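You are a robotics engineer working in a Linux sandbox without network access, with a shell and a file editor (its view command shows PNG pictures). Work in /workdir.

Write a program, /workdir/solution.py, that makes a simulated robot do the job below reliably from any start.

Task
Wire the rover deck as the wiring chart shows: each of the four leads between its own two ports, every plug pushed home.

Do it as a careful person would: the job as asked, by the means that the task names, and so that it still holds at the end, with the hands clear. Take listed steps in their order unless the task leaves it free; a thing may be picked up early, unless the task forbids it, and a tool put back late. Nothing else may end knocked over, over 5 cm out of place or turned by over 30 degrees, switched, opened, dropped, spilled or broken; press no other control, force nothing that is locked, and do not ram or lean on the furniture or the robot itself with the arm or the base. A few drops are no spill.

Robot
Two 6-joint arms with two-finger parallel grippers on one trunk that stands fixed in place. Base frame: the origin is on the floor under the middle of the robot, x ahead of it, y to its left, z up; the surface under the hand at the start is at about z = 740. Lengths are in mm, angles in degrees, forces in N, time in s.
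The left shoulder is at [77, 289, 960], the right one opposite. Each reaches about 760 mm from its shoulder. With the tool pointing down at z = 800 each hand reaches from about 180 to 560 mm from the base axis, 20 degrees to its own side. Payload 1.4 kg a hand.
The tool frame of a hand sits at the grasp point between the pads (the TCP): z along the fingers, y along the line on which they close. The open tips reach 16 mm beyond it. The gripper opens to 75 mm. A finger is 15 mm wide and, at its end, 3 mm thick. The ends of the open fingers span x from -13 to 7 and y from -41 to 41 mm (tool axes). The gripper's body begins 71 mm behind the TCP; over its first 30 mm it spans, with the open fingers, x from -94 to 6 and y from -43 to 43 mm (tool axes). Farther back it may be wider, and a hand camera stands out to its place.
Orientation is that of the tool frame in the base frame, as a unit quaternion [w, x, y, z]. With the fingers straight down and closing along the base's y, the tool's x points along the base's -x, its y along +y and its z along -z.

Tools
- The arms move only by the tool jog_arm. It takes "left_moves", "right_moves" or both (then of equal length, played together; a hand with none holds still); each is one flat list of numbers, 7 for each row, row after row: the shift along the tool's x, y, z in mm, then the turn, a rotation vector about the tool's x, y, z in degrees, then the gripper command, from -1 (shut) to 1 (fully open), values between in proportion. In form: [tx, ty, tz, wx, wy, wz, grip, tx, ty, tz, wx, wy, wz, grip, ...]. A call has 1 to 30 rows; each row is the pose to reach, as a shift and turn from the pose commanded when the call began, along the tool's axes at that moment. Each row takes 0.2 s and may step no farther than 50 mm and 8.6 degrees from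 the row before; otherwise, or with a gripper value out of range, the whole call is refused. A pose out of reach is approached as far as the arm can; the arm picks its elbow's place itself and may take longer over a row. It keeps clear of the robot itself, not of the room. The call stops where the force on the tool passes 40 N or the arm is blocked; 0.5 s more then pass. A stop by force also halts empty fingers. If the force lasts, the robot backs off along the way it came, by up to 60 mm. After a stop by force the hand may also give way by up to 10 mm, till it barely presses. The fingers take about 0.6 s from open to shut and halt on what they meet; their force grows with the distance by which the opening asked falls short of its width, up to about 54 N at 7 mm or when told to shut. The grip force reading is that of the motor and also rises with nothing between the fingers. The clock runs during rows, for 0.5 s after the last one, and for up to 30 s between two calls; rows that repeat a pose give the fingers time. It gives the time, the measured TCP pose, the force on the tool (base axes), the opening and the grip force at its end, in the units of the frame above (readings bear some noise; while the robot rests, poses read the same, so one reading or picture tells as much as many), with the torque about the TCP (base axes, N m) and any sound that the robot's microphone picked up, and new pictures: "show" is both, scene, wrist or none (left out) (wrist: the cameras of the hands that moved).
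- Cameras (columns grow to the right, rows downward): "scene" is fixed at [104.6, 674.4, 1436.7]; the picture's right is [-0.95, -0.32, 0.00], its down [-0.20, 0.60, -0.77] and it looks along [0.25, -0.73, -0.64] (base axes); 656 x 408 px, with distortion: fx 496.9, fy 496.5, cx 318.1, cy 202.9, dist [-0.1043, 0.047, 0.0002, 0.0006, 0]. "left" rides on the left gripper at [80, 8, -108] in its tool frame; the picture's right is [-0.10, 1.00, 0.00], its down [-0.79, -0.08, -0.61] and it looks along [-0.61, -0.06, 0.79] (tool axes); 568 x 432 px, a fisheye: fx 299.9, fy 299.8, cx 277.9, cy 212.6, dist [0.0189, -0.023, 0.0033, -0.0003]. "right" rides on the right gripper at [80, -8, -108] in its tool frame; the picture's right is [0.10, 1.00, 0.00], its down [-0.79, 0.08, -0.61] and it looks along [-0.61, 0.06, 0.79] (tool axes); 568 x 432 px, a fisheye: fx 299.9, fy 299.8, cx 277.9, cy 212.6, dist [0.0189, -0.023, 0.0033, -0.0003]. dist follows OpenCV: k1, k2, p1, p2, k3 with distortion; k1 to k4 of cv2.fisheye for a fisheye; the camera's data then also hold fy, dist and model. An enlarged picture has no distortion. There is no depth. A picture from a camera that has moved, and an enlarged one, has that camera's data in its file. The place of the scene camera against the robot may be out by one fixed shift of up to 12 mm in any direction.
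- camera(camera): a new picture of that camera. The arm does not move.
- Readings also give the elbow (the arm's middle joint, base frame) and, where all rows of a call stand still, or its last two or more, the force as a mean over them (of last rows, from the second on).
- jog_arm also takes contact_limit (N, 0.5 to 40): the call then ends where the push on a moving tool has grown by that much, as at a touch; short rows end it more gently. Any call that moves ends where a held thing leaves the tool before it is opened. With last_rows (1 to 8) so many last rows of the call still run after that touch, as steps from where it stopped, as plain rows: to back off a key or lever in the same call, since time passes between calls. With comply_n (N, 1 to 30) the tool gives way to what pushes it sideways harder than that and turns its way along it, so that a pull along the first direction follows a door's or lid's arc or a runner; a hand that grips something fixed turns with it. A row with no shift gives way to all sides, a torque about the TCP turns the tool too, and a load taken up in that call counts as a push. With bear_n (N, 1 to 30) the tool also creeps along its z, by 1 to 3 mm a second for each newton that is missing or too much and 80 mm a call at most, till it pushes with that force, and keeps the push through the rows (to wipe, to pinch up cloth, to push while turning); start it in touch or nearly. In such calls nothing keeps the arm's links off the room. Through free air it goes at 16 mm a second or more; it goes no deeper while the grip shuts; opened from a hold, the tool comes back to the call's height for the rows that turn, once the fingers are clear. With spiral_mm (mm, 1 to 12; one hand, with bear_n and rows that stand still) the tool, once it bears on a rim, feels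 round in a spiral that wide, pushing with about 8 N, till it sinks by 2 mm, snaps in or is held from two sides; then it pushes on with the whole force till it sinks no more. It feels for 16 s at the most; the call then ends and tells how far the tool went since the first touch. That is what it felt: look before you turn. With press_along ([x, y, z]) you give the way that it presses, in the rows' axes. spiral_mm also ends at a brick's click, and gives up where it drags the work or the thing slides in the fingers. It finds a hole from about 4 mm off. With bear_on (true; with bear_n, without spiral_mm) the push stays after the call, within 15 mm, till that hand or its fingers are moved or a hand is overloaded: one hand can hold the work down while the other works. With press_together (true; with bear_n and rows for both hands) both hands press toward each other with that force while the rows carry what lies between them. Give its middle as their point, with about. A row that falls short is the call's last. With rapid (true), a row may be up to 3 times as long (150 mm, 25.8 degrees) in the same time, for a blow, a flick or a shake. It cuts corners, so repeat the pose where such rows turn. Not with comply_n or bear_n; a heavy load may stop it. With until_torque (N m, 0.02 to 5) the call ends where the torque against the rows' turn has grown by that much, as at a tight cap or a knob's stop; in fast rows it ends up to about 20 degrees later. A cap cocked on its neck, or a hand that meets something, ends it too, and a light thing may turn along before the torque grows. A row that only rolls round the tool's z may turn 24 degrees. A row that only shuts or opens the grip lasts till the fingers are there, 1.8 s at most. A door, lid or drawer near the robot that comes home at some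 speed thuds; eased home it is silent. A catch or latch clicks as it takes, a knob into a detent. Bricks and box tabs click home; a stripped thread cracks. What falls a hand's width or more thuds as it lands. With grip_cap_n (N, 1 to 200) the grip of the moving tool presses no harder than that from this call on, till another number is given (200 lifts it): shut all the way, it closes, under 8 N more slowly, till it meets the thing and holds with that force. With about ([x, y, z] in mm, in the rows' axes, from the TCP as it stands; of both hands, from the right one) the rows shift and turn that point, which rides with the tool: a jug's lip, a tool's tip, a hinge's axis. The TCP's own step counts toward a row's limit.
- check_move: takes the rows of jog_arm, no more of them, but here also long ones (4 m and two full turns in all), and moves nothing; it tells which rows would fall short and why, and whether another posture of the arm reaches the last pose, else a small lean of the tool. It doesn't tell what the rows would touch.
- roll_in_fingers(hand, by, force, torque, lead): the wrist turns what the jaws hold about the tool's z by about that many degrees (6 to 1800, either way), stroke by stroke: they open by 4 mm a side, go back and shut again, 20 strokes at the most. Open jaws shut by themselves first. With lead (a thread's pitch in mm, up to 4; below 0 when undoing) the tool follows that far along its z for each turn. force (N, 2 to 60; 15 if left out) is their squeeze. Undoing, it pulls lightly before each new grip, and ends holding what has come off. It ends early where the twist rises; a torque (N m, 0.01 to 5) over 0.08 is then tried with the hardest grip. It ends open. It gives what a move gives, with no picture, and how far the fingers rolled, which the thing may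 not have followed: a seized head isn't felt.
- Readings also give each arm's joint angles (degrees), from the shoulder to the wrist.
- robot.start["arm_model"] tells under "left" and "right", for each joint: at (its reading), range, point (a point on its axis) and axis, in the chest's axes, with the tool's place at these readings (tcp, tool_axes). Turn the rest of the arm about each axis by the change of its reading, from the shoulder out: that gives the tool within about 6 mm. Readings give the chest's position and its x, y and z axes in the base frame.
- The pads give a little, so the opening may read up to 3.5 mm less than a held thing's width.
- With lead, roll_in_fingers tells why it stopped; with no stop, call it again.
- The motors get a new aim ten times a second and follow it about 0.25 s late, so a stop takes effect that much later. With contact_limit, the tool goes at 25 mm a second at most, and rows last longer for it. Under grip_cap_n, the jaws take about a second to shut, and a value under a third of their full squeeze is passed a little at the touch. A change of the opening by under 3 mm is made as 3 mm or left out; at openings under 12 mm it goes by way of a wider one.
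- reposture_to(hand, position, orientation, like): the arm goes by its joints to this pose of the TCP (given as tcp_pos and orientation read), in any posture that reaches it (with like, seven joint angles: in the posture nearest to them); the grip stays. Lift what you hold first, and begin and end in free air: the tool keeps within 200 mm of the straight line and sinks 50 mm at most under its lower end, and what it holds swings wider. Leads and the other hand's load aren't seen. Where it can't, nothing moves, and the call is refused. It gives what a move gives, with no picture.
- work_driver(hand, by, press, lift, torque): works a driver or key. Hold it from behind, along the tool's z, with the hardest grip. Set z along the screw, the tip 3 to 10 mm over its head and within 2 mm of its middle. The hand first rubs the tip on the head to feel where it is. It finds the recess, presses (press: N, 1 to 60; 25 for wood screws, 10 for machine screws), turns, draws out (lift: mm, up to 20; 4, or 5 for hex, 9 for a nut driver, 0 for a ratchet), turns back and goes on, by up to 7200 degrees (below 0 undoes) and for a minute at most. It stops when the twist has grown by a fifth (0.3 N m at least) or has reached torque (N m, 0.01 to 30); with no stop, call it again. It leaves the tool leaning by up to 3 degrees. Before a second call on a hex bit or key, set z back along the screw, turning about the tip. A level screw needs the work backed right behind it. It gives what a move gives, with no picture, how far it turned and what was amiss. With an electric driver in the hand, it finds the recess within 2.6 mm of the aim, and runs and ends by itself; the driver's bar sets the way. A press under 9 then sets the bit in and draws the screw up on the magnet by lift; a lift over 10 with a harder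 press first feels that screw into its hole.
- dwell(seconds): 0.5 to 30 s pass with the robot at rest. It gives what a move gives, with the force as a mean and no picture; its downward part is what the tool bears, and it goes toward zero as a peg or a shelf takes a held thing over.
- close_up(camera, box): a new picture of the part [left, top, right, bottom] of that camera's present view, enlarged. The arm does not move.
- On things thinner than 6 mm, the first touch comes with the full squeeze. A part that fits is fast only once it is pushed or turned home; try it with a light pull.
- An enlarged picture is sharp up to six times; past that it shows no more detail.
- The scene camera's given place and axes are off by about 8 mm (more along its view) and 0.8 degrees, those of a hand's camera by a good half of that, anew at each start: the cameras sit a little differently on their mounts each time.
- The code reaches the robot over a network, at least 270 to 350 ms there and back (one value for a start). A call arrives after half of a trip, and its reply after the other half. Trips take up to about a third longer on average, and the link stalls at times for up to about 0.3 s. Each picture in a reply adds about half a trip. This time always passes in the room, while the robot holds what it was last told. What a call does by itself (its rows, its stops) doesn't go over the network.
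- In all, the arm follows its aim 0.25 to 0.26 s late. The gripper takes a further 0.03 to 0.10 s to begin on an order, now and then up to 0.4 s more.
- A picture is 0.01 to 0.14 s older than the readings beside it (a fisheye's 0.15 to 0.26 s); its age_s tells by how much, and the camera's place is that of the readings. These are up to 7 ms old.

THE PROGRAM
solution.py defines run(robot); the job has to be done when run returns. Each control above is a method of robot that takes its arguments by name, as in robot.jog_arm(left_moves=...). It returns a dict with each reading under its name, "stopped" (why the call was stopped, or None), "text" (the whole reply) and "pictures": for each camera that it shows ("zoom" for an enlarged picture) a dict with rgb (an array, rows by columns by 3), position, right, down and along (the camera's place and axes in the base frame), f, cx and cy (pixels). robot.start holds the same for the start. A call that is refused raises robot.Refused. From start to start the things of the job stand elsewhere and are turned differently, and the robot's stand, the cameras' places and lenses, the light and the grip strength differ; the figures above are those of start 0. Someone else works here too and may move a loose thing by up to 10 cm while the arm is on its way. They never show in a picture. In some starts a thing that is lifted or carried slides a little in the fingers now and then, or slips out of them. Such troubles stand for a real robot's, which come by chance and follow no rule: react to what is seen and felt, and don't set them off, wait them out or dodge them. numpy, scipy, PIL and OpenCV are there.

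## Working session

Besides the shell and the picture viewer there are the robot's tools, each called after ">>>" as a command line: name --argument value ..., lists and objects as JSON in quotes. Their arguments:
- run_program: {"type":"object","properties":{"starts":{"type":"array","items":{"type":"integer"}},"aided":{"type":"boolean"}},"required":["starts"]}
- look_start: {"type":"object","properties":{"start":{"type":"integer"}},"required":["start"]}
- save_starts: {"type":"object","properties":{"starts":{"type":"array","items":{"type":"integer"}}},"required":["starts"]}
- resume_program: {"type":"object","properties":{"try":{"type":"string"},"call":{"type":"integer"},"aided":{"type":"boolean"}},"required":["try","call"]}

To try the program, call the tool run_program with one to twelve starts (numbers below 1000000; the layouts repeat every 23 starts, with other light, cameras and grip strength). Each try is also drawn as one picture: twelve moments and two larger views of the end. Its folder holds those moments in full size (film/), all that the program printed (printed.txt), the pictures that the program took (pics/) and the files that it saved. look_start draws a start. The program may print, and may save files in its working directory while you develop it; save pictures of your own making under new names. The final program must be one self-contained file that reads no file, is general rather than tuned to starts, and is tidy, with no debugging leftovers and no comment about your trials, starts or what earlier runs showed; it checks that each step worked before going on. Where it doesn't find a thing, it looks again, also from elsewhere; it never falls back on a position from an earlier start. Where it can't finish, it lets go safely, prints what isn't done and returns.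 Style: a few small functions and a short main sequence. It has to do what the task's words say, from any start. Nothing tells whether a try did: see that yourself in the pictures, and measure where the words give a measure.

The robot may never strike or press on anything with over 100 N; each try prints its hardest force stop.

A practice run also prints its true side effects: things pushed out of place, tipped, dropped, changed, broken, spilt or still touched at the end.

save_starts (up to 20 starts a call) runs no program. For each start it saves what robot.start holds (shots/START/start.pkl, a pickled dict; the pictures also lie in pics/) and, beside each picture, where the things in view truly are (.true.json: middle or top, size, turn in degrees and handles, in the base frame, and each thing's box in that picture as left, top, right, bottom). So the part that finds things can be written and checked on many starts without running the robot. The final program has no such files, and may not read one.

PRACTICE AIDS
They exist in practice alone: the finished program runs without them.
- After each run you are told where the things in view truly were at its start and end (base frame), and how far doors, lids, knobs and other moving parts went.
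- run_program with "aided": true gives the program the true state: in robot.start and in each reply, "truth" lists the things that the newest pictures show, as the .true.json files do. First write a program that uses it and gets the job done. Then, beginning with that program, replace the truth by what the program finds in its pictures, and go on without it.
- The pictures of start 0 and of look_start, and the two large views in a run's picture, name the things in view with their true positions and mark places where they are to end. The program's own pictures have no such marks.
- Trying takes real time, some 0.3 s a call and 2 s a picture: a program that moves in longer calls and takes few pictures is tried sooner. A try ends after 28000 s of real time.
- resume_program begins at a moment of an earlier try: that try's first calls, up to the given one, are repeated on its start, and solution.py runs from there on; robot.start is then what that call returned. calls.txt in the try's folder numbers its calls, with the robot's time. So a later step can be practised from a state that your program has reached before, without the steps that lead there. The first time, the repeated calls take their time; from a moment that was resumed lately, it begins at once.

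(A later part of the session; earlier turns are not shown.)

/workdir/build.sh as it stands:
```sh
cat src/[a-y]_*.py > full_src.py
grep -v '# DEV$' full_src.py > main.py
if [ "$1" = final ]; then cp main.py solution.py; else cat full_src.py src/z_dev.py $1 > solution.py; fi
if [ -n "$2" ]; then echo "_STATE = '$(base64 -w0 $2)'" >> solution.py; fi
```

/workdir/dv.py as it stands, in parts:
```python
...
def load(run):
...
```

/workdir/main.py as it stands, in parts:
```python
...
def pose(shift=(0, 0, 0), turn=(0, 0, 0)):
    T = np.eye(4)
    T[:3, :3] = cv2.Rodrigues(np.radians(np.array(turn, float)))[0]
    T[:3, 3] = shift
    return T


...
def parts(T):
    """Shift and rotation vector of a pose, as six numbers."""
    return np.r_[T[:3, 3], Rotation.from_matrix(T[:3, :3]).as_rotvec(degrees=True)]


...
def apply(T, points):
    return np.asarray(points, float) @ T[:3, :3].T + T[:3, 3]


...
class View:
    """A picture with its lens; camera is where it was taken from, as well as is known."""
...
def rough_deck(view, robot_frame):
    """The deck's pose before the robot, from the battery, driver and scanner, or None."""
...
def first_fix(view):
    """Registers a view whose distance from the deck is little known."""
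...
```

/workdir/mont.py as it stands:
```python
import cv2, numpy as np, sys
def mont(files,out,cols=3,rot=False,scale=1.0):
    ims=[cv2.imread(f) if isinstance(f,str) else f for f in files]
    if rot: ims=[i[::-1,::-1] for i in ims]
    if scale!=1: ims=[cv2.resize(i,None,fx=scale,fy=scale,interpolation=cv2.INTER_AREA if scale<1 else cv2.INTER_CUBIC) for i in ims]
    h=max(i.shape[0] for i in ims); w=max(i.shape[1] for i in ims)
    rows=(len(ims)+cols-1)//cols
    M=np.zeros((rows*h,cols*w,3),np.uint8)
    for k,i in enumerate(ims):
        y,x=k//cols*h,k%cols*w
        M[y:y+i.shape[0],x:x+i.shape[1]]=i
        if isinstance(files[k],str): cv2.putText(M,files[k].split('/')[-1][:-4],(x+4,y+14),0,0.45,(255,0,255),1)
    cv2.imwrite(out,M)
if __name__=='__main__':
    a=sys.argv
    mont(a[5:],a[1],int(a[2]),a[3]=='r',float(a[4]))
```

```bash
cd /workdir && cat src/e_plug.py src/f_plan.py
```

```text
# ---------------------------------------------------------------- seeing the plugs

# colour: (width and height of the body, length of the nose)
PLUGS = {"red": (13, 13, 9), "blue": (17, 12, 9), "green": (12, 12, 14), "yellow": (16, 14, 13)}
FLAT_NOSED = ("blue", "yellow")
BODY = 28
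MIDDLE = np.array([-BODY / 2, 0, 0])


@lru_cache(None)
def plug_shape(colour):
    """Corners of a plug's body and of its strain relief."""
    core = np.array(PLUGS[colour][:2]) / 2 - 2.8
    turns = np.radians([quarter + step for quarter in range(0, 360, 90) for step in (0.01, 30, 60, 89.99)])
    ring = np.c_[np.cos(turns), np.sin(turns)]

    def section(x, radius, core=0):
        return np.c_[np.full(len(ring), x), np.sign(ring) * core + ring * radius]

    body = [section(x, radius, core) for x, radius in ((0, 1.25), (-1.5, 2.75), (1.5 - BODY, 2.75), (-BODY, 1.25))]
    return np.vstack(body), np.vstack([section(-BODY, 4.2), section(-BODY - 9, 3)])


def outline(view, plug, shape):
    """Points of a plug, in its frame, that make its outline in a view, with their outward normals."""
    pixels = [view.project(apply(plug, part)).astype(np.float32) for part in shape]
    hulls = [cv2.convexHull(part, returnPoints=False).ravel() for part in pixels]
    points, normals = [], []
    for part, flat, hull, other in zip(shape, pixels, hulls, (pixels[1][hulls[1]], pixels[0][hulls[0]])):
        spacing = cv2.arcLength(pixels[0][hulls[0]], True) / 130
        for a, b in zip(hull, np.roll(hull, -1)):
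            edge = flat[b] - flat[a]
            count = int(norm(edge) / spacing + 0.5)
            for share in (np.arange(count) + 0.5) / max(count, 1):
                point = part[a] + share * (part[b] - part[a])
                free = cv2.pointPolygonTest(other, tuple(map(float, flat[a] + share * edge)), True) < -spacing / 2
                if free and (point[0] > part[-1, 0] or part is shape[0] or abs(point[1]) > 2.7):
                    points.append(point)
                    normals.append(np.array([edge[1], -edge[0]]) / norm(edge))
    return np.array(points), np.array(normals)


def colour_edges(view, colour, pixels, normals, reach):
    """How far along each normal the colour ends, or nan."""
    steps = np.arange(-reach - 5, reach + 5.1, 0.5)
    along = normals[:, ::-1] * [1, -1]
    lines = pixels[:, None] + steps[:, None] * normals[:, None]
    rgb = np.mean([view.sample(lines + side * along[:, None]) for side in (-1.5, -0.5, 0.5, 1.5)], axis=0)
    inside = cv2.blur(coloured(rgb, colour, 0.25).astype(np.float32), (6, 1))
    ends = np.pad(inside[:, :-6] - inside[:, 6:], ((0, 0), (3, 3)))
    tint = cv2.cvtColor(np.float32([[[HUES[colour], 1, 1]]]), cv2.COLOR_HSV2RGB).ravel()
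    fall = -np.gradient(cv2.GaussianBlur(rgb @ (tint - tint.mean()), (9, 1), 1.6), axis=1)
    offsets = np.full(len(pixels), np.nan)
    for i, end in enumerate((ends - 0.2 * np.abs(steps) / reach).argmax(1)):
        if ends[i, end] > 0.7 and 6 < end < len(steps) - 7:
            weights = np.maximum(fall[i, end - 6:end + 7] - 0.4 * fall[i, end - 6:end + 7].max(), 1e-9)
            offsets[i] = weights @ steps[end - 6:end + 7] / weights.sum()
    return offsets


def fit_plug(view, colour, guess, slack):
    """A plug's pose by its outline, within about slack of the guess, and the share of the outline that fits."""
    per_mm = view.f[0] / norm(apply(guess, MIDDLE) - view.camera[:3, 3])

    def moved(x):
        return guess @ pose(MIDDLE) @ pose(x[:3], x[3:]) @ pose(-MIDDLE)

    def misses(x):
        return ((view.project(apply(moved(x), points)) - edges) * normals).sum(1) / per_mm

    x = np.zeros(6)
    for reach in (3, 2, 1.2, 0.8, 0.5, 0.4):
        points, normals = outline(view, moved(x), plug_shape(colour))
        pixels = view.project(apply(moved(x), points))
        edges = pixels + colour_edges(view, colour, pixels, normals, round(reach * per_mm) + 1)[:, None] * normals
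        effect = np.nan_to_num([misses(x + step) - misses(x) for step in np.eye(6) / 20]) * 20
        for _ in range(4):
            off = np.nan_to_num(misses(x))
            weighted = effect / ((0.3 * reach) ** 2 + off ** 2) / 4
            x -= np.linalg.solve(weighted @ effect.T + np.diag(slack ** -2.0), weighted @ off + x / slack ** 2)
    return moved(x), np.mean(np.abs(misses(x)) < 0.25)


def match_plug(view, colour, guesses, reach):
    """(score, pose) of the guesses, each shifted across the line of sight to where the colour fits it best."""
    middle = apply(guesses[0], MIDDLE)
    eye = view.camera[:3, 3]
    along = (middle - eye) / norm(middle - eye)
    across = np.cross(view.camera[:3, 1], along)
    axes = np.array([across, np.cross(along, across)]) / norm(across)
    size = 2 * (int(reach) + 30) + 1
    mask = coloured(view.colours(grid(middle, *(axes / 2), 2 * size, 2 * size)), colour, 0.3).astype(np.float32)
    found = []
    for guess in guesses:
        shadow = np.zeros((122, 122), np.uint8)
        for part in plug_shape(colour):
            rays = apply(guess, part) - eye
            flat = (rays * norm(middle - eye) / (rays @ along)[:, None]) @ axes.T
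            cv2.fillConvexPoly(shadow, cv2.convexHull(np.int32(flat * 2 + 61)), 1)
        border = cv2.dilate(shadow, np.ones((13, 13))) - shadow
        template = np.float32(shadow / shadow.sum() - border / border.sum())
        _, score, _, spot = cv2.minMaxLoc(cv2.matchTemplate(mask, template, cv2.TM_CCORR))
        found.append((score, nudged(guess, np.r_[(np.array(spot) / 2 - int(reach)) @ axes, 0, 0, 0])))
    return sorted(found, key=lambda f: -f[0])


def heading_of(T):
    return np.degrees(np.arctan2(T[1, 0], T[0, 0]))


def lying(colour, middle, heading, roll=0):
    """The pose of a plug that lies on the table."""
    return pose((*middle[:2], PLUGS[colour][1] / 2), (0, 0, heading)) @ pose(-MIDDLE, (roll, 0, 0))


def sight_plug(view, colour, guesses, reach):
    """The pose of a loose plug within reach of the guesses, or None."""
    fits = []
    for _, guess in match_plug(view, colour, guesses, reach)[:3]:
        fits.append(fit_plug(view, colour, guess, np.array([4, 4, 3, 2, 2, 10])))
        if fits[-1][1] > 0.85:
            break
    if max(share for _, share in fits) < 0.85:
        start = max(fits, key=lambda fit: fit[1])[0]
        for roll in (0, 30, -30, 90) if colour in FLAT_NOSED else (0, 30, -30):
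            plug, share = fit_plug(view, colour, start @ pose(turn=(roll, 0, 0)), np.array([4, 4, 6, 15, 10, 10]))
            fits.append((plug, share - 0.08))
    plug, share = max(fits, key=lambda fit: fit[1])
    return plug if share > 0.5 else None


# ---------------------------------------------------------------- finding plugs and choosing what to do

# colour: (left port, right port)
LEADS = {
    "red": ("BATTERY: 12 V OUT", "COMPUTER: 12 V IN"),
    "blue": ("CAMERA: DATA", "COMPUTER: USB B"),
    "green": ("COMPUTER: SERIAL", "DRIVER: SERIAL"),
    "yellow": ("COMPUTER: NET A", "SCANNER: NET"),
}
TABLETOP = grid((-175, 0, 6), (0, -1, 0), (-1, 0, 0), 860, 370)
# What stands on the deck: (front, middle y, half width, top)
BLOCKS = [(-6, 0, 320, 14), (0, 0, 305, 62), (0, 175, 42, 82), (0, -259, 45, 82), (30, 0, 120, 75)]
GRIP_BACK = 21      # the fingertips' rear corners, behind the front of the body
TILTS = (33, 37, 29, 24)


def seen_on(view, colour, port, points):
    """Whether points are seen in line with the plug in a port."""
    corners = np.vstack(plug_shape(colour)) * [1.1, 1.3, 1.3]
    hull = cv2.convexHull(view.project(apply(port_pose(port), corners)).astype(np.float32))
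    return cv2.pointPolygonTest(hull, tuple(map(float, view.project(points))), False) >= 0


def find_plugs(arms, colours, wired):
    """The loose plugs of these colours, and the points of the table that leads cover."""
    plugs, clutter = {colour: [] for colour in colours}, []
    wanted = {colour: sum(port not in wired for port in LEADS[colour]) for colour in colours}
    side = 0 if sum(PORTS[port][0] for colour in colours for port in LEADS[colour]) >= 0 else 1
    for arm, spots in ((arms[side], ((-150, 230, 0), (-150, 20, -50))), (arms[1 - side], ((-150, 230, 0), (-150, 20, -50))),
                       (arms[side], ((-200, 320, -40), (-110, 120, 30)))):
        park(arms[arm is arms[0]])
        for x, y, heading in spots:
            travel(arm, hand_pose((x, y * arm.outward, 170), heading * arm.outward, 0), 110)
            view = arm.look()
            rgb = view.colours(TABLETOP)
            clutter += [TABLETOP[coloured(rgb, colour)][::5] for colour in PLUGS]
            for colour in colours:
                for blob in thick_blobs(coloured(rgb, colour), 9)[:6]:
                    spot = TABLETOP[blob[:, 1], blob[:, 0]].mean(0)
                    known = [apply(plug, MIDDLE) for plug in plugs[colour]]
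                    if (len(known) == wanted[colour] or not 60 < len(blob) < 2500 or spot[0] > -3
                            or any(norm(spot - other) < 16 for other in known)
                            or any(seen_on(view, colour, port, spot) for port in LEADS[colour] if port in wired)):
                        continue
                    close = arm.zoom(spot, 30)
                    plug = sight_plug(close, colour, [lying(colour, spot, h) for h in range(0, 360, 15)], 12)
                    log('candidate', colour, spot, len(blob), None if plug is None else parts(plug))  # DEV
                    if plug is not None and all(norm(apply(plug, MIDDLE) - other) > 11 for other in known):
                        plugs[colour].append(plug)
            if all(len(plugs[colour]) == wanted[colour] for colour in colours):
                return plugs, np.vstack(clutter)
    return plugs, np.vstack(clutter)


def grasp(colour, tilt, backward=False):
    """The hand's pose in the frame of the plug that it takes."""
    back = BODY - GRIP_BACK if backward else GRIP_BACK - 4 * (tilt < 10)
    return hand_pose((-back, 0, 1.5 - PLUGS[colour][1] / 2), 180 * backward, tilt)


def level(plug):
    """The plug's pose without its roll."""
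    pitch = -np.degrees(np.arcsin(plug[2, 0]))
    return pose(plug[:3, 3], (0, 0, heading_of(plug))) @ pose(turn=(0, pitch if abs(pitch) > 4 else 0, 0))


def is_clear(hand, opening, wired, margin):
    """Whether the fingers and the camera keep off the deck and off the plugs in it."""
    fingers = [(-front * (10 + 0.9 * up), side * (opening / 2 + thick * (3 + 0.3 * up)), -up)
               for up in range(0, 88, 4) for front in (0, 0.5, 1) for side in (1, -1) for thick in (0, 1)]
    camera = np.array(list(product((-24, 0, 24), repeat=3))) * [1, 1.3, 1] + [74, 0, -124]
    x, y, z = apply(hand, np.vstack([fingers, camera])).T
    hits = [(x > front - margin) & (np.abs(y - middle) < half + margin) & (z < top + margin) for front, middle, half, top in BLOCKS]
    hits += [(x > -45 - margin) & (np.abs(y - PORTS[port][0]) < 9 + margin) & (np.abs(z - PORT_HEIGHT) < 7 + margin)
             for port in wired]
    return not np.any(hits)


def in_reach(arm, hand):
    """Whether the arm reaches a pose, and the way to it from above, with room to spare in its joints."""
    q = arm.angles(hand, arm.rest)
    if q is None or np.any((q < arm.limits[0] + 4) | (q > arm.limits[1] - 4)) or q[2] > 158:
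        return False
    return arm.angles(raised(hand, 60), q) is not None


def can_take(arm, colour, plug, grip, wired):
    hand, opening = level(plug) @ grip, PLUGS[colour][0] + 18
    return all(is_clear(raised(hand, z), opening, wired, 3) for z in (0, 15, 30)) and in_reach(arm, hand)


def ways_in(arms, colour, port, wired):
    """The (arm, grip) that can push a plug into this port, the best first."""
    ways = [(arm, grasp(colour, tilt)) for tilt in TILTS for arm in sorted(arms, key=lambda a: -a.outward * PORTS[port][0])]
    return [(arm, grip) for arm, grip in ways
            if is_clear(port_pose(port) @ grip, PLUGS[colour][0], wired, 0) and in_reach(arm, port_pose(port) @ grip)]


def way_over(arms, colour, plug, ways, wired, clutter):
    """(arm, grip, spot) to lay the plug down where one of the ways in can take it from, or None."""
    here, spots = apply(plug, MIDDLE), []
    anchors = [apply(port_pose(port), (-37, 0, 0)) for port in LEADS[colour] if port in wired]
    clutter = clutter[norm(clutter - here, axis=1) > 28]
    for x, y, heading in product(range(-220, -70, 30), range(-240, 241, 30), range(-90, 91, 30)):
        spot = lying(colour, (x, y), heading)
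        room = min(norm(clutter - apply(spot, (along, 0, 0)), axis=1).min(initial=99) for along in (5, -18))
        taut = max([norm(apply(spot, (-37, 0, 0)) - anchor) - 230 for anchor in anchors] + [0])
        spots.append((norm([x, y] - here[:2]) + 15 * max(0, 28 - room) + 5 * taut + abs(heading) / 2, spot))
    takers = [(arm, grasp(colour, *how)) for how in ((20, False), (0, False), (0, True), (25, True)) for arm in arms]
    takers = [(arm, grip) for arm, grip in takers if can_take(arm, colour, plug, grip, wired)]
    for _, spot in sorted(spots, key=lambda s: s[0]) if takers else []:
        if any(can_take(arm, colour, spot, grip, wired) for arm, grip in ways[:2]):
            for arm, grip in takers:
                if can_take(arm, colour, spot, grip, wired):
                    return arm, grip, spot
    return None


def next_job(plugs, wired):
    """(colour, plug, port): the plug nearest to the deck, and the port that keeps its lead uncrossed."""
    colour, plug = max(((colour, plug) for colour in plugs for plug in plugs[colour]), key=lambda p: p[1][0, 3])
    free = [port for port in LEADS[colour] if port not in wired]
    on_right = any(apply(inv(plug), apply(other, MIDDLE))[1] > 1 for other in plugs[colour])
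    return colour, plug, free[-1 if on_right else 0]
```

```bash
cd /workdir && cat src/g_work.py src/z_dev.py full.py res.py dv.py
```

```text
# ---------------------------------------------------------------- handling a plug

CARRY = 62          # height of the fingertips on the way


def pick(arm, colour, plug, grip):
    """Takes a plug off the table. Gives its pose in the hand."""
    width = PLUGS[colour][0]
    arm.opening = width + 20
    travel(arm, raised(level(plug) @ grip, 38), 90)
    for reach, heights in ((24, (30, 18, 10)), (6, (17, 7, 0))):
        view = arm.zoom(apply(plug, MIDDLE), 50 + reach)
        plug = sight_plug(view, colour, [plug @ pose(MIDDLE, (0, 0, turn)) @ pose(-MIDDLE) for turn in (0, -15, 15)], reach)
        if plug is None:
            raise Trouble(f"the {colour} plug is not where it was")
        log('pick', parts(plug), 'hand', gap(level(plug) @ grip, arm.hand))  # DEV
        arm.approach(*[raised(level(plug) @ grip, height) for height in heights])
    log('down', gap(level(plug) @ grip, arm.hand), arm.force)  # DEV
    arm.grip(0)
    log('width', arm.width)  # DEV
    if not -2.2 < arm.width - width < 0.8:
        raise Trouble(f"the fingers did not close on the {colour} plug's sides")
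    held = inv(arm.hand) @ level(plug)
    held = inv(grip)
    arm.go(raised(arm.hand, CARRY - 15))
    return plug_in_hand(arm.zoom(apply(arm.hand @ held, MIDDLE), 55), arm, colour, held)


def plug_in_hand(view, arm, colour, held):
    """The plug's pose in the hand, which was about held."""
    hand = view.camera @ inv(arm.eye)
    plug, share = fit_plug(view, colour, hand @ held, np.array([2, 1, 2, 1.5, 5, 1.5]))
    log('held %.2f' % share, parts(inv(plug) @ hand), arm.width)  # DEV
    if share < 0.5 or arm.width < PLUGS[colour][0] - 3:
        raise Trouble(f"the {colour} plug is not in the hand")
    return inv(hand) @ plug


def let_go(arm, colour):
    """Opens the fingers a little and draws them up and away."""
    arm.grip(PLUGS[colour][0] + 14)
    here = arm.hand
    back = pose((-8, 0, 0)) if here[0, 3] > -40 and here[2, 3] > 20 else pose()
    arm.go(back @ raised(here, 25), back @ back @ raised(here, 45))
    arm.anchor()


def lay_down(arm, colour, held, spot):
    hand = spot @ inv(held)
    travel(arm, raised(hand, 15), CARRY)
    arm.approach(raised(hand, 15), raised(hand, 8), raised(hand, 1.5))
    let_go(arm, colour)


def at_port(arm, colour, held, port):
    """Where the held plug is seen to be against a port, and its pose in the hand."""
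    view = arm.zoom(port_pose(port)[:3, 3], 130)
    if not register(view, 6):
        raise Trouble(f"the labels at {port} can't be read")
    held = plug_in_hand(view, arm, colour, held)
    plug = view.camera @ inv(arm.eye) @ held
    log('at', port, gap(port_pose(port), plug), 'model', gap(port_pose(port), arm.hand @ held), arm.force)  # DEV
    return plug, held


def push(arm, held, target, force):
    """Presses the held plug straight ahead with that force, and eases off again. Tells whether it snapped."""
    q = arm.reach(target @ inv(held))
    ramp = np.linspace(0, force, int(force / 4.5) + 2)[1:]
    try:
        arm.play([q + arm.pressing(q, held[:3, 3], (f, 0, 0)) for f in (*ramp, force, force, *ramp[-2::-1], 0)])
    except Trouble:
        pass
    log('push', force, arm.heard)  # DEV
    return bool(arm.heard)


def plug_in(arm, colour, held, port):
    """Carries the held plug to its port and pushes it home."""
    nose, home = PLUGS[colour][2], port_pose(port)
    target, force = home, 20

    def short(distance):
        return pose((-nose - distance, 0, 0)) @ target @ inv(held)

    travel(arm, short(45), CARRY)
    arm.approach(short(30), short(16), short(8))
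    plug, held = at_port(arm, colour, held, port)
    target = nudged(home, gap(plug, arm.hand @ held))
    for _ in range(8):
        if plug[0, 3] < 2 - nose:
            arm.approach(short(16), short(5), short(-4))
            plug, held = at_port(arm, colour, held, port)
            miss = apply(plug, (nose, 0, 0))[1:] - home[1:3, 3]
            if norm(miss) > 1.3:
                target = pose((0, *-miss)) @ target
                continue
        push(arm, held, pose((min(0, plug[0, 3] + 6), 0, 0)) @ target, force)
        plug, held = at_port(arm, colour, held, port)
        if plug[0, 3] > -1.8:
            return let_go(arm, colour)
        force = min(force + 6, 38) if plug[0, 3] > 2 - nose else force
    raise Trouble(f"the {colour} plug did not go into {port}")


def wire(arms, colour, plug, port, wired, clutter):
    """Puts the plug into the port, or lays it down where that can be done. Tells whether it is in."""
    ways = ways_in(arms, colour, port, wired)
    arm, grip, spot = next(((arm, grip, None) for arm, grip in ways if can_take(arm, colour, plug, grip, wired)), None) \
        or way_over(arms, colour, plug, ways, wired, clutter) or (None,) * 3
    if arm is None:
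        raise Trouble(f"no hand can take the {colour} plug")
    log('JOB', colour, port, parts(plug), arm.side, parts(grip), None if spot is None else parts(spot))  # DEV
    park(arms[arm is arms[0]])
    try:
        held = pick(arm, colour, plug, grip)
        if spot is None:
            plug_in(arm, colour, held, port)
        else:
            lay_down(arm, colour, held, spot)
    except Trouble:
        let_go(arm, colour)
        raise
    return spot is None


def wire_all(arms, wired):
    for turn in range(14):
        checkpoint(str(turn), arms, wired)  # DEV
        open_leads = {colour: sum(port not in wired for port in ports) for colour, ports in LEADS.items()}
        colours = [c for c in LEADS if open_leads[c] == 1] or [c for c in LEADS if open_leads[c]]
        if not colours:
            break
        try:
            plugs, clutter = find_plugs(arms, colours, wired)
            colour, plug, port = next_job(plugs, wired)
            if wire(arms, colour, plug, port, wired, clutter):
                wired.add(port)
        except Trouble as trouble:
            log('TROUBLE', trouble)  # DEV
            last = trouble
    for arm in arms:
        park(arm)


def run(robot):
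    arms = [Arm(robot, side) for side in ("left", "right")]
    for arm in arms:
        park(arm)
    for arm in arms:
        get_bearings(arm)
        log(arm.errors)  # DEV
    wire_all(arms, set())


# ======================= development harness
import pickle as _pk, time as _time, traceback as _tb
np.set_printoptions(precision=2, suppress=True, linewidth=220)
_REC = []
def log(*a):
    with open('log.txt', 'a') as f: print(len(_REC), *a, file=f)
class _Rec:
    def __init__(s, robot): s.r = robot; s.start = robot.start; s.Refused = robot.Refused; s.npic = 0
    def __getattr__(s, name):
        def call(**kw):
            t = _time.time()
            r = getattr(s.r, name)(**kw)
            c = dict(r); c['pictures'] = {k: {a: b for a, b in p.items() if a != 'rgb'} for k, p in r.get('pictures', {}).items()}
            _REC.append((name, kw, c, _time.time() - t))
            if r.get('stopped') or 'heard' in r.get('text', '') or 'short' in r.get('text', ''): log('REPLY', r.get('stopped'), [l for l in r['text'].split('\n') if 'heard' in l or 'short' in l])
            return r
        return call
def harness(f):
    def run(robot):
        t = _time.time()
        try: f(_Rec(robot))
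        except Exception: log(_tb.format_exc()); raise
        finally:
            log('real time', _time.time() - t, 'cpu', _time.process_time(), {n: (sum(r[0] == n for r in _REC), round(sum(r[3] for r in _REC if r[0] == n))) for n in {r[0] for r in _REC}})
            _pk.dump(_FITS, open('fits.pkl', 'wb')); st = dict(robot.start); _pk.dump((st, _REC), open('rec.pkl', 'wb'))
    return run

import base64 as _b64, copy as _copy
def checkpoint(name, arms, extra=None):
    out = []
    for A in arms:
        d = dict(A.__dict__); d.pop('robot'); l = dict(d.pop('lens').__dict__); l['rgb'] = l['rgb'].shape; d['_lens'] = l; out.append(d)
    _pk.dump((out, extra), open(f'cp_{name}.pkl', 'wb')); log('CHECKPOINT', name)
def restore(robot):
    ds, extra = _pk.loads(_b64.b64decode(_STATE)); arms = []
    for d in ds:
        A = Arm.__new__(Arm); l = d.pop('_lens'); A.__dict__.update(d); A.robot = robot
        A.lens = View.__new__(View); l['rgb'] = np.zeros(l['rgb'], np.float32); A.lens.__dict__.update(l); arms.append(A)
    return arms, extra

_FITS = []
_fit_plug = fit_plug
def fit_plug(view, colour, guess, slack):
    out = _fit_plug(view, colour, guess, slack); _FITS.append((len(_REC) - 1, view.camera.copy(), colour, guess, slack, out)); return out
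_run = run
@harness
def run(robot):
    _run(robot)
    robot.jog_arm(left_moves=[0,0,0,0,0,0,0],show='both')
@harness
def run(robot):
    arms, wired = restore(robot)
    wire_all(arms, wired)
    robot.jog_arm(left_moves=[0,0,0,0,0,0,0],show='both')
import sys, glob, json, pickle, re
import numpy as np, cv2
np.set_printoptions(precision=2, suppress=True, linewidth=220)
from mont import mont
def load(run):
    d=sorted(glob.glob(f'/workdir/runs/{run}*'))[0] if '/' not in run else run
    st,rec=pickle.load(open(d+'/rec.pkl','rb'))
    files={}
    for f in sorted(glob.glob(d+'/pics/*.png'),key=lambda f:int(f.split('/')[-1].split('_')[0])):
        n,c=f.split('/')[-1][:-4].split('_'); 
        if int(n)>0: files.setdefault(c,[]).append(f)
    for name,kw,r,t in rec:
        for c,p in r['pictures'].items(): p['file']=files[c].pop(0)
    return st,rec
def pic(p):
    q=dict(p); q['rgb']=cv2.imread(p['file'])[...,::-1].copy(); return q
class Replay:
    class Refused(Exception): pass
    def __init__(s,run): s.start,s.rec=load(run); s.n=0
    def __getattr__(s,name):
        def call(**kw):
            n,k,r,t=s.rec[s.n]; s.n+=1
            assert n==name,(n,name,s.n)
            r=dict(r); r['pictures']={c:pic(p) for c,p in r['pictures'].items()}; return r
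        return call
def drawfit(v,c,plug,size=380,half=24):
    import main as M
    im=np.clip(v.rgb,0,255).astype(np.uint8)[...,::-1].copy()
    pm=v.f[0]/np.linalg.norm(M.apply(plug,M.MIDDLE)-v.camera[:3,3]); mid=v.project(M.apply(plug,M.MIDDLE-[3,0,0])); k=size/(2*half*pm)
    A=np.array([[-k,0,size/2+k*mid[0]],[0,-k,size/2+k*mid[1]]])
    out=cv2.warpAffine(im,A,(size,size),flags=cv2.INTER_CUBIC)
    m=cv2.warpAffine(M.coloured(v.rgb,c).astype(np.uint8),A,(size,size),flags=cv2.INTER_NEAREST)>0; out[~m]=out[~m]*0.7
    p,n=M.outline(v,plug,M.plug_shape(c)); px=v.project(M.apply(plug,p)); e=px+M.colour_edges(v,c,px,n,round(0.8*pm)+1)[:,None]*n
    for a,b in zip(px,e):
        cv2.circle(out,tuple(np.int32((A@[*a,1])*8)),8,(255,255,255),-1,cv2.LINE_AA,3)
        if np.isfinite(b).all(): cv2.circle(out,tuple(np.int32((A@[*b,1])*8)),8,(255,0,255),-1,cv2.LINE_AA,3)
    return out
```

View /workdir/start0/pics/000_scene.png

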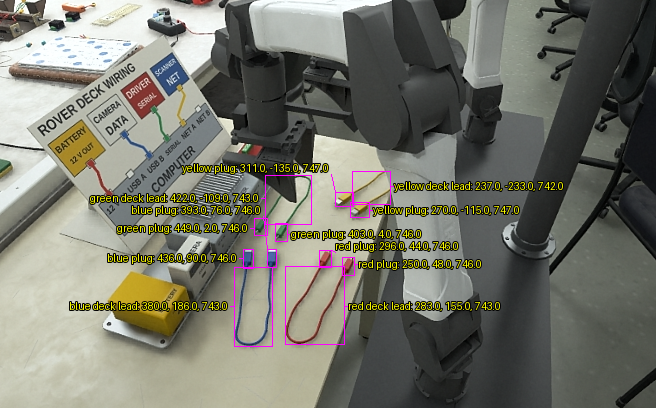

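```bash
cd /workdir && ls runs/018_start0 runs/018_start0/pics | head -60; grep -v candidate runs/018_start0/log.txt | cut -c1-200 | head -20; grep candidate runs/018_start0/log.txt | head -10 | cut -c1-160; cat shots/0/pics/000_scene.true.json | python3 -c "import json,sys; d=json.load(sys.stdin); [print(str(x)[:260]) for x in (d if isinstance(d,list) else d.items())]" | head -40
```

```text
runs/018_start0:
calls.txt
cp_0.pkl
cp_1.pkl
cp_10.pkl
cp_11.pkl
cp_12.pkl
cp_13.pkl
cp_2.pkl
cp_3.pkl
cp_4.pkl
cp_5.pkl
cp_6.pkl
cp_7.pkl
cp_8.pkl
cp_9.pkl
film
film.png
fits.pkl
log.txt
pics
printed.txt
rec.pkl
solution.py

runs/018_start0/pics:
000_left.json
000_left.png
000_right.json
000_right.png
000_scene.json
000_scene.png
008_zoom.json
008_zoom.png
010_zoom.json
010_zoom.png
012_left.json
012_left.png
015_zoom.json
015_zoom.png
017_zoom.json
017_zoom.png
020_zoom.json
020_zoom.png
023_zoom.json
023_zoom.png
026_zoom.json
026_zoom.png
030_zoom.json
030_zoom.png
033_zoom.json
033_zoom.png
035_right.json
035_right.png
038_zoom.json
038_zoom.png
040_zoom.json
040_zoom.png
043_zoom.json
043_zoom.png
21 [ 18.82 -29.89   0.75  -1.65  -0.25   0.15   0.57  -0.15   1.92  -0.07  -0.59  -0.45   0.82   0.25  -0.56  -0.1   -0.26  -0.11]
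38 [-20.38 -34.9   -2.08   3.51  -0.93  -0.8   -2.5    0.88   0.86  -0.19  -0.79  -0.57   0.66  -0.1   -0.45  -0.23   0.02   0.05]
38 CHECKPOINT 0
48 TROUBLE no hand can take the green plug
48 CHECKPOINT 1
58 TROUBLE no hand can take the green plug
58 CHECKPOINT 2
68 TROUBLE no hand can take the green plug
68 CHECKPOINT 3
78 TROUBLE no hand can take the green plug
78 CHECKPOINT 4
88 TROUBLE no hand can take the green plug
88 CHECKPOINT 5
98 TROUBLE no hand can take the green plug
98 CHECKPOINT 6
108 TROUBLE no hand can take the green plug
108 CHECKPOINT 7
118 TROUBLE no hand can take the green plug
118 CHECKPOINT 8
128 TROUBLE no hand can take the green plug
41 candidate red [-184.04   50.18    6.  ] 444 [-184.71   33.69    2.41    0.88    0.88  -95.36]
42 candidate red [-228.96   55.51    6.  ] 423 [-230.2    37.49    1.31    1.77   -0.45  -95.29]
43 candidate blue [-45.62  93.79   6.  ] 551 [-37.86  77.89   1.5    0.45  -0.51 -72.17]
44 candidate blue [-89.07  79.69   6.  ] 497 [-82.48  64.61   2.61   0.71   0.4  -71.8 ]
45 candidate green [-34.54   2.09   6.  ] 365 [-28.83  13.2   -0.75  -1.64  -1.07  86.65]
46 candidate green [-80.43  -1.88   6.  ] 149 [-75.36  15.37  -0.83  -1.4   -1.41  87.06]
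47 candidate yellow [-174.56 -129.27    6.  ] 402 [-163.96 -123.24   -1.15    0.59   -0.23   63.24]
48 candidate yellow [-215.02 -110.95    6.  ] 348 [-205.17 -103.06   -1.79   -0.06   -0.07   63.01]
51 candidate red [-184.48   51.83    6.  ] 434 [-185.18   34.83    1.73    1.12    0.7   -95.21]
52 candidate red [-229.58   56.75    6.  ] 431 [-230.72   38.74    1.06    1.41   -0.13  -95.16]
('time_s', 0.0)
('things', [{'name': 'red deck lead', 'centre': [283.0, 155.0, 743.0], 'corners': [[252.0, 69.0, 746.0], [298.0, 65.0, 746.0], [304.0, 225.0, 742.0], [270.0, 226.0, 742.0]], 'top_z': 746.0, 'box': [285, 266, 344, 344]}, {'name': 'red plug', 'centre': [250.0, 4
```

```bash
cd /workdir && python3 -c "
import json
d=json.load(open('shots/0/pics/000_scene.true.json'))
for t in d['things']: print(str(t)[:300])
" | cut -c1-300 | head -24; ls shots; cat t5.py; cat t6.py | head -40
```

```text
{'name': 'red deck lead', 'centre': [283.0, 155.0, 743.0], 'corners': [[252.0, 69.0, 746.0], [298.0, 65.0, 746.0], [304.0, 225.0, 742.0], [270.0, 226.0, 742.0]], 'top_z': 746.0, 'box': [285, 266, 344, 344]}
{'name': 'red plug', 'centre': [250.0, 48.0, 746.0], 'size': [13.0, 13.0, 46.0], 'yaw': 175.0, 'tilt': 90, 'foot_top_z': [740.0, 753.0], 'box': [342, 257, 354, 275]}
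{'name': 'red plug', 'centre': [296.0, 44.0, 746.0], 'size': [13.0, 13.0, 46.0], 'yaw': 175.0, 'tilt': 90, 'foot_top_z': [740.0, 753.0], 'box': [319, 250, 331, 267]}
{'name': 'blue deck lead', 'centre': [380.0, 186.0, 743.0], 'corners': [[343.0, 250.0, 742.0], [386.0, 96.0, 746.0], [430.0, 110.0, 746.0], [377.0, 260.0, 742.0]], 'top_z': 746.0, 'box': [234, 267, 272, 346]}
{'name': 'blue plug', 'centre': [393.0, 76.0, 746.0], 'size': [17.0, 12.0, 46.0], 'yaw': -161.0, 'tilt': 90, 'foot_top_z': [740.0, 752.0], 'box': [267, 249, 276, 267]}
{'name': 'blue plug', 'centre': [436.0, 90.0, 746.0], 'size': [17.0, 12.0, 46.0], 'yaw': -161.0, 'tilt': 90, 'foot_top_z': [740.0, 752.0], 'box': [243, 249, 253, 268]}
{'name': 'green deck lead', 'centre': [422.0, -109.0, 743.0], 'corners': [[404.0, -179.0, 742.0], [436.0, -185.0, 742.0], [448.0, -21.0, 746.0], [402.0, -20.0, 746.0]], 'top_z': 746.0, 'box': [265, 175, 311, 224]}
{'name': 'green plug', 'centre': [403.0, 4.0, 746.0], 'size': [12.0, 12.0, 51.0], 'yaw': -2.0, 'tilt': 90, 'foot_top_z': [740.0, 752.0], 'box': [275, 223, 287, 241]}
{'name': 'green plug', 'centre': [449.0, 2.0, 746.0], 'size': [12.0, 12.0, 51.0], 'yaw': -2.0, 'tilt': 90, 'foot_top_z': [740.0, 752.0], 'box': [254, 218, 267, 235]}
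{'name': 'yellow deck lead', 'centre': [237.0, -233.0, 742.0], 'corners': [[185.0, -296.0, 740.0], [218.0, -311.0, 742.0], [301.0, -156.0, 747.0], [259.0, -135.0, 747.0]], 'top_z': 747.0, 'box': [352, 171, 390, 204]}
{'name': 'yellow plug', 'centre': [270.0, -115.0, 747.0], 'size': [16.0, 14.0, 50.0], 'yaw': -26.0, 'tilt': 90, 'foot_top_z': [740.0, 754.0], 'box': [350, 202, 369, 217]}
{'name': 'yellow plug', 'centre': [311.0, -135.0, 747.0], 'size': [16.0, 14.0, 50.0], 'yaw': -26.0, 'tilt': 90, 'foot_top_z': [740.0, 754.0], 'box': [335, 192, 353, 206]}
0
1
10
11
12
13
14
15
16
17
18
19
2
20
21
22
3
4
5
6
7
8
9
from dv import *
from main import *
import time
st,rec=load('007')
class R: start=st
arms=[Arm(R,'left'),Arm(R,'right')]
for dx,dy in ((482,14),(540,-105),(540,115),(470,-105),(470,115)):
    for A in arms: A.base=inv(pose((dx,dy,740)))
    print(dx,dy)
    for c in LEADS:
        for p in LEADS[c]:
            t=time.time(); W=ways_in(arms,c,p,set()); print('   ',p,[(a.side[0],round(180-parts(g)[4])) for a,g in W],[ (a.angles(port_pose(p)@g,a.rest)).round() for a,g in W[:1]],'%.2f'%(time.time()-t))
from dv import *
from main import *
st,rec=load('008'); ds,held=pickle.load(open('runs/008_start0/cp_b.pkl','rb'))
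A=Arm.__new__(Arm); A.__dict__.update(ds[0]); ims=[]
v=A.seen(pic(rec[30][2]['pictures']['zoom'])); v.camera=A.eye
P=grid((0,0,-45),(0,-.2,0),(0,0,.2),700,550); im=v.colours(P)[...,::-1]; im=np.clip(im*1.8,0,255).astype(np.uint8).copy()
for y in range(-70,71,10): cv2.line(im,(int(349.5-y*5),0),(int(349.5-y*5),550),(0,255,255) if y==0 else (0,120,0),1)
for z in range(-100,11,10): cv2.line(im,(0,int(274.5+(z+45)*5)),(700,int(274.5+(z+45)*5)),(0,255,255) if z==0 else (0,120,0),1)
cv2.imwrite('v/m.png',im)
```

```bash
cd /workdir && python3 -c "
import json
d=json.load(open('shots/0/pics/000_scene.true.json'))
for t in d['things'][12:]: print(str(t)[:420])
print([k for k in d])
" | cut -c1-420 | head -24
```

```text
['time_s', 'things']
```

```bash
cd /workdir && sh build.sh full.py && cat > t7.py <<'E'
from dv import *
from main import *
out={}
for s in range(23):
    st=pickle.load(open(f'shots/{s}/start.pkl','rb'))
    best=None
    for cam in ('left','right','scene'):
        v=View(st['pictures'][cam])
        d=rough_deck(v,pose((0,0,740)))
        if d is None: continue
        deck=pose((0,0,740))@d
        c0=v.camera; v.camera=inv(deck)@c0
        ok=False
        try: ok=cam!='scene' and first_fix(v)
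        except Exception as e: pass
        if ok: deck=c0@inv(v.camera)
        best=(best or [])+[(cam,ok,parts(deck)[[0,1,5]])]
    T=json.load(open(f'shots/{s}/pics/000_scene.true.json'))['things']
    P=[(t['name'][0],t['centre'],t['yaw']) for t in T if 'plug' in t['name']]
    m=np.median([b[2] for b in best],0); D=pose((m[0],m[1],740),(0,0,m[2]))
    q=sorted([(apply(inv(D),c)[0].round(),apply(inv(D),c)[1].round(),n,y) for n,c,y in P],reverse=True)
    print(s,[b[2].round().tolist() for b in best],[(n,int(x),int(y),int(h)) for x,y,n,h in q[:2]],'far',int(q[-1][0]))
E
python3 t7.py
```

```text
0 [[509.0, -12.0, 2.0], [494.0, -12.0, 9.0]] [('g', -51, 19, -2), ('b', -55, 108, -161)] far -245
1 [[582.0, -27.0, 6.0], [527.0, -78.0, 0.0]] [('g', -47, -72, -27), ('b', -84, 148, -168)] far -185
2 [[491.0, 33.0, 1.0], [486.0, 52.0, 4.0], [532.0, 56.0, -9.0]] [('b', -69, 40, 148), ('g', -81, -137, 19)] far -231
3 [[515.0, 7.0, -10.0], [499.0, 48.0, 9.0], [442.0, 20.0, 0.0]] [('g', -52, -75, 16), ('b', -85, 80, 175)] far -244
4 [[471.0, -52.0, 0.0], [529.0, -40.0, 3.0], [547.0, -46.0, -9.0]] [('b', -101, 131, -160), ('g', -106, -121, 28)] far -270
5 [[561.0, 95.0, 9.0], [504.0, 74.0, 3.0], [605.0, 95.0, -7.0]] [('b', -53, 53, -179), ('b', -99, 55, -179)] far -250
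6 [[520.0, 42.0, 5.0], [516.0, 143.0, 3.0], [519.0, 86.0, 9.0]] [('b', -81, 73, 149), ('g', -85, 6, 31)] far -241
7 [[485.0, -46.0, 0.0], [513.0, -45.0, 6.0], [512.0, -37.0, -2.0]] [('g', -53, -54, -17), ('b', -61, 70, -159)] far -237
8 [[485.0, -6.0, 0.0], [502.0, -47.0, 7.0], [538.0, -42.0, -7.0]] [('g', -66, -169, 13), ('b', -94, 61, 153)] far -224
9 [[512.0, 107.0, 10.0], [460.0, 95.0, 0.0], [520.0, 87.0, 8.0]] [('b', -45, 151, -173), ('g', -78, 18, 34)] far -236
10 [[551.0, -63.0, 0.0], [571.0, -4.0, 4.0], [615.0, -24.0, -9.0]] [('g', -73, -168, -22), ('b', -88, 70, -169)] far -265
11 [[541.0, -77.0, -1.0], [506.0, -51.0, 6.0], [518.0, -65.0, 0.0]] [('b', -68, 166, -147), ('g', -69, -111, 28)] far -235
12 [[497.0, -77.0, 0.0], [471.0, -50.0, 3.0], [468.0, -27.0, 0.0]] [('b', -11, 173, -172), ('g', -25, -144, -14)] far -197
13 [[544.0, 41.0, 0.0], [502.0, 39.0, 9.0], [537.0, 40.0, -9.0]] [('g', -74, -154, -3), ('b', -84, 114, -150)] far -273
14 [[514.0, -102.0, 1.0], [567.0, -116.0, 7.0], [563.0, -128.0, 6.0]] [('g', -75, -52, -16), ('b', -90, 147, -177)] far -261
15 [[546.0, -7.0, 0.0], [519.0, -24.0, 2.0], [536.0, 14.0, -2.0]] [('b', -33, 97, 171), ('g', -71, -83, 19)] far -221
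16 [[509.0, -1.0, 0.0], [496.0, 41.0, 4.0], [500.0, 2.0, 8.0]] [('g', -58, 3, 17), ('b', -65, 164, -156)] far -253
17 [[518.0, -5.0, 0.0], [532.0, -1.0, 5.0], [564.0, -20.0, 7.0]] [('g', -43, 13, -13), ('b', -45, 104, 160)] far -225
18 [[525.0, 69.0, 2.0], [522.0, 70.0, 8.0], [552.0, 57.0, 1.0]] [('g', -28, -63, 28), ('b', -67, 30, 149)] far -216
19 [[538.0, 12.0, 0.0], [611.0, 32.0, 9.0], [546.0, -1.0, -0.0]] [('g', -33, -75, -28), ('b', -70, 81, 167)] far -234
20 [[444.0, -63.0, 0.0], [518.0, -68.0, 5.0], [491.0, -92.0, -1.0]] [('g', -43, -126, -16), ('b', -73, 9, -171)] far -220
21 [[532.0, 37.0, 0.0], [516.0, -17.0, 1.0], [524.0, -12.0, -0.0]] [('b', -25, 22, 176), ('g', -32, -134, -16)] far -196
22 [[525.0, -12.0, 0.0], [551.0, 6.0, 6.0], [573.0, -36.0, 7.0]] [('b', -22, 202, -164), ('b', -67, 193, -164)] far -225
```

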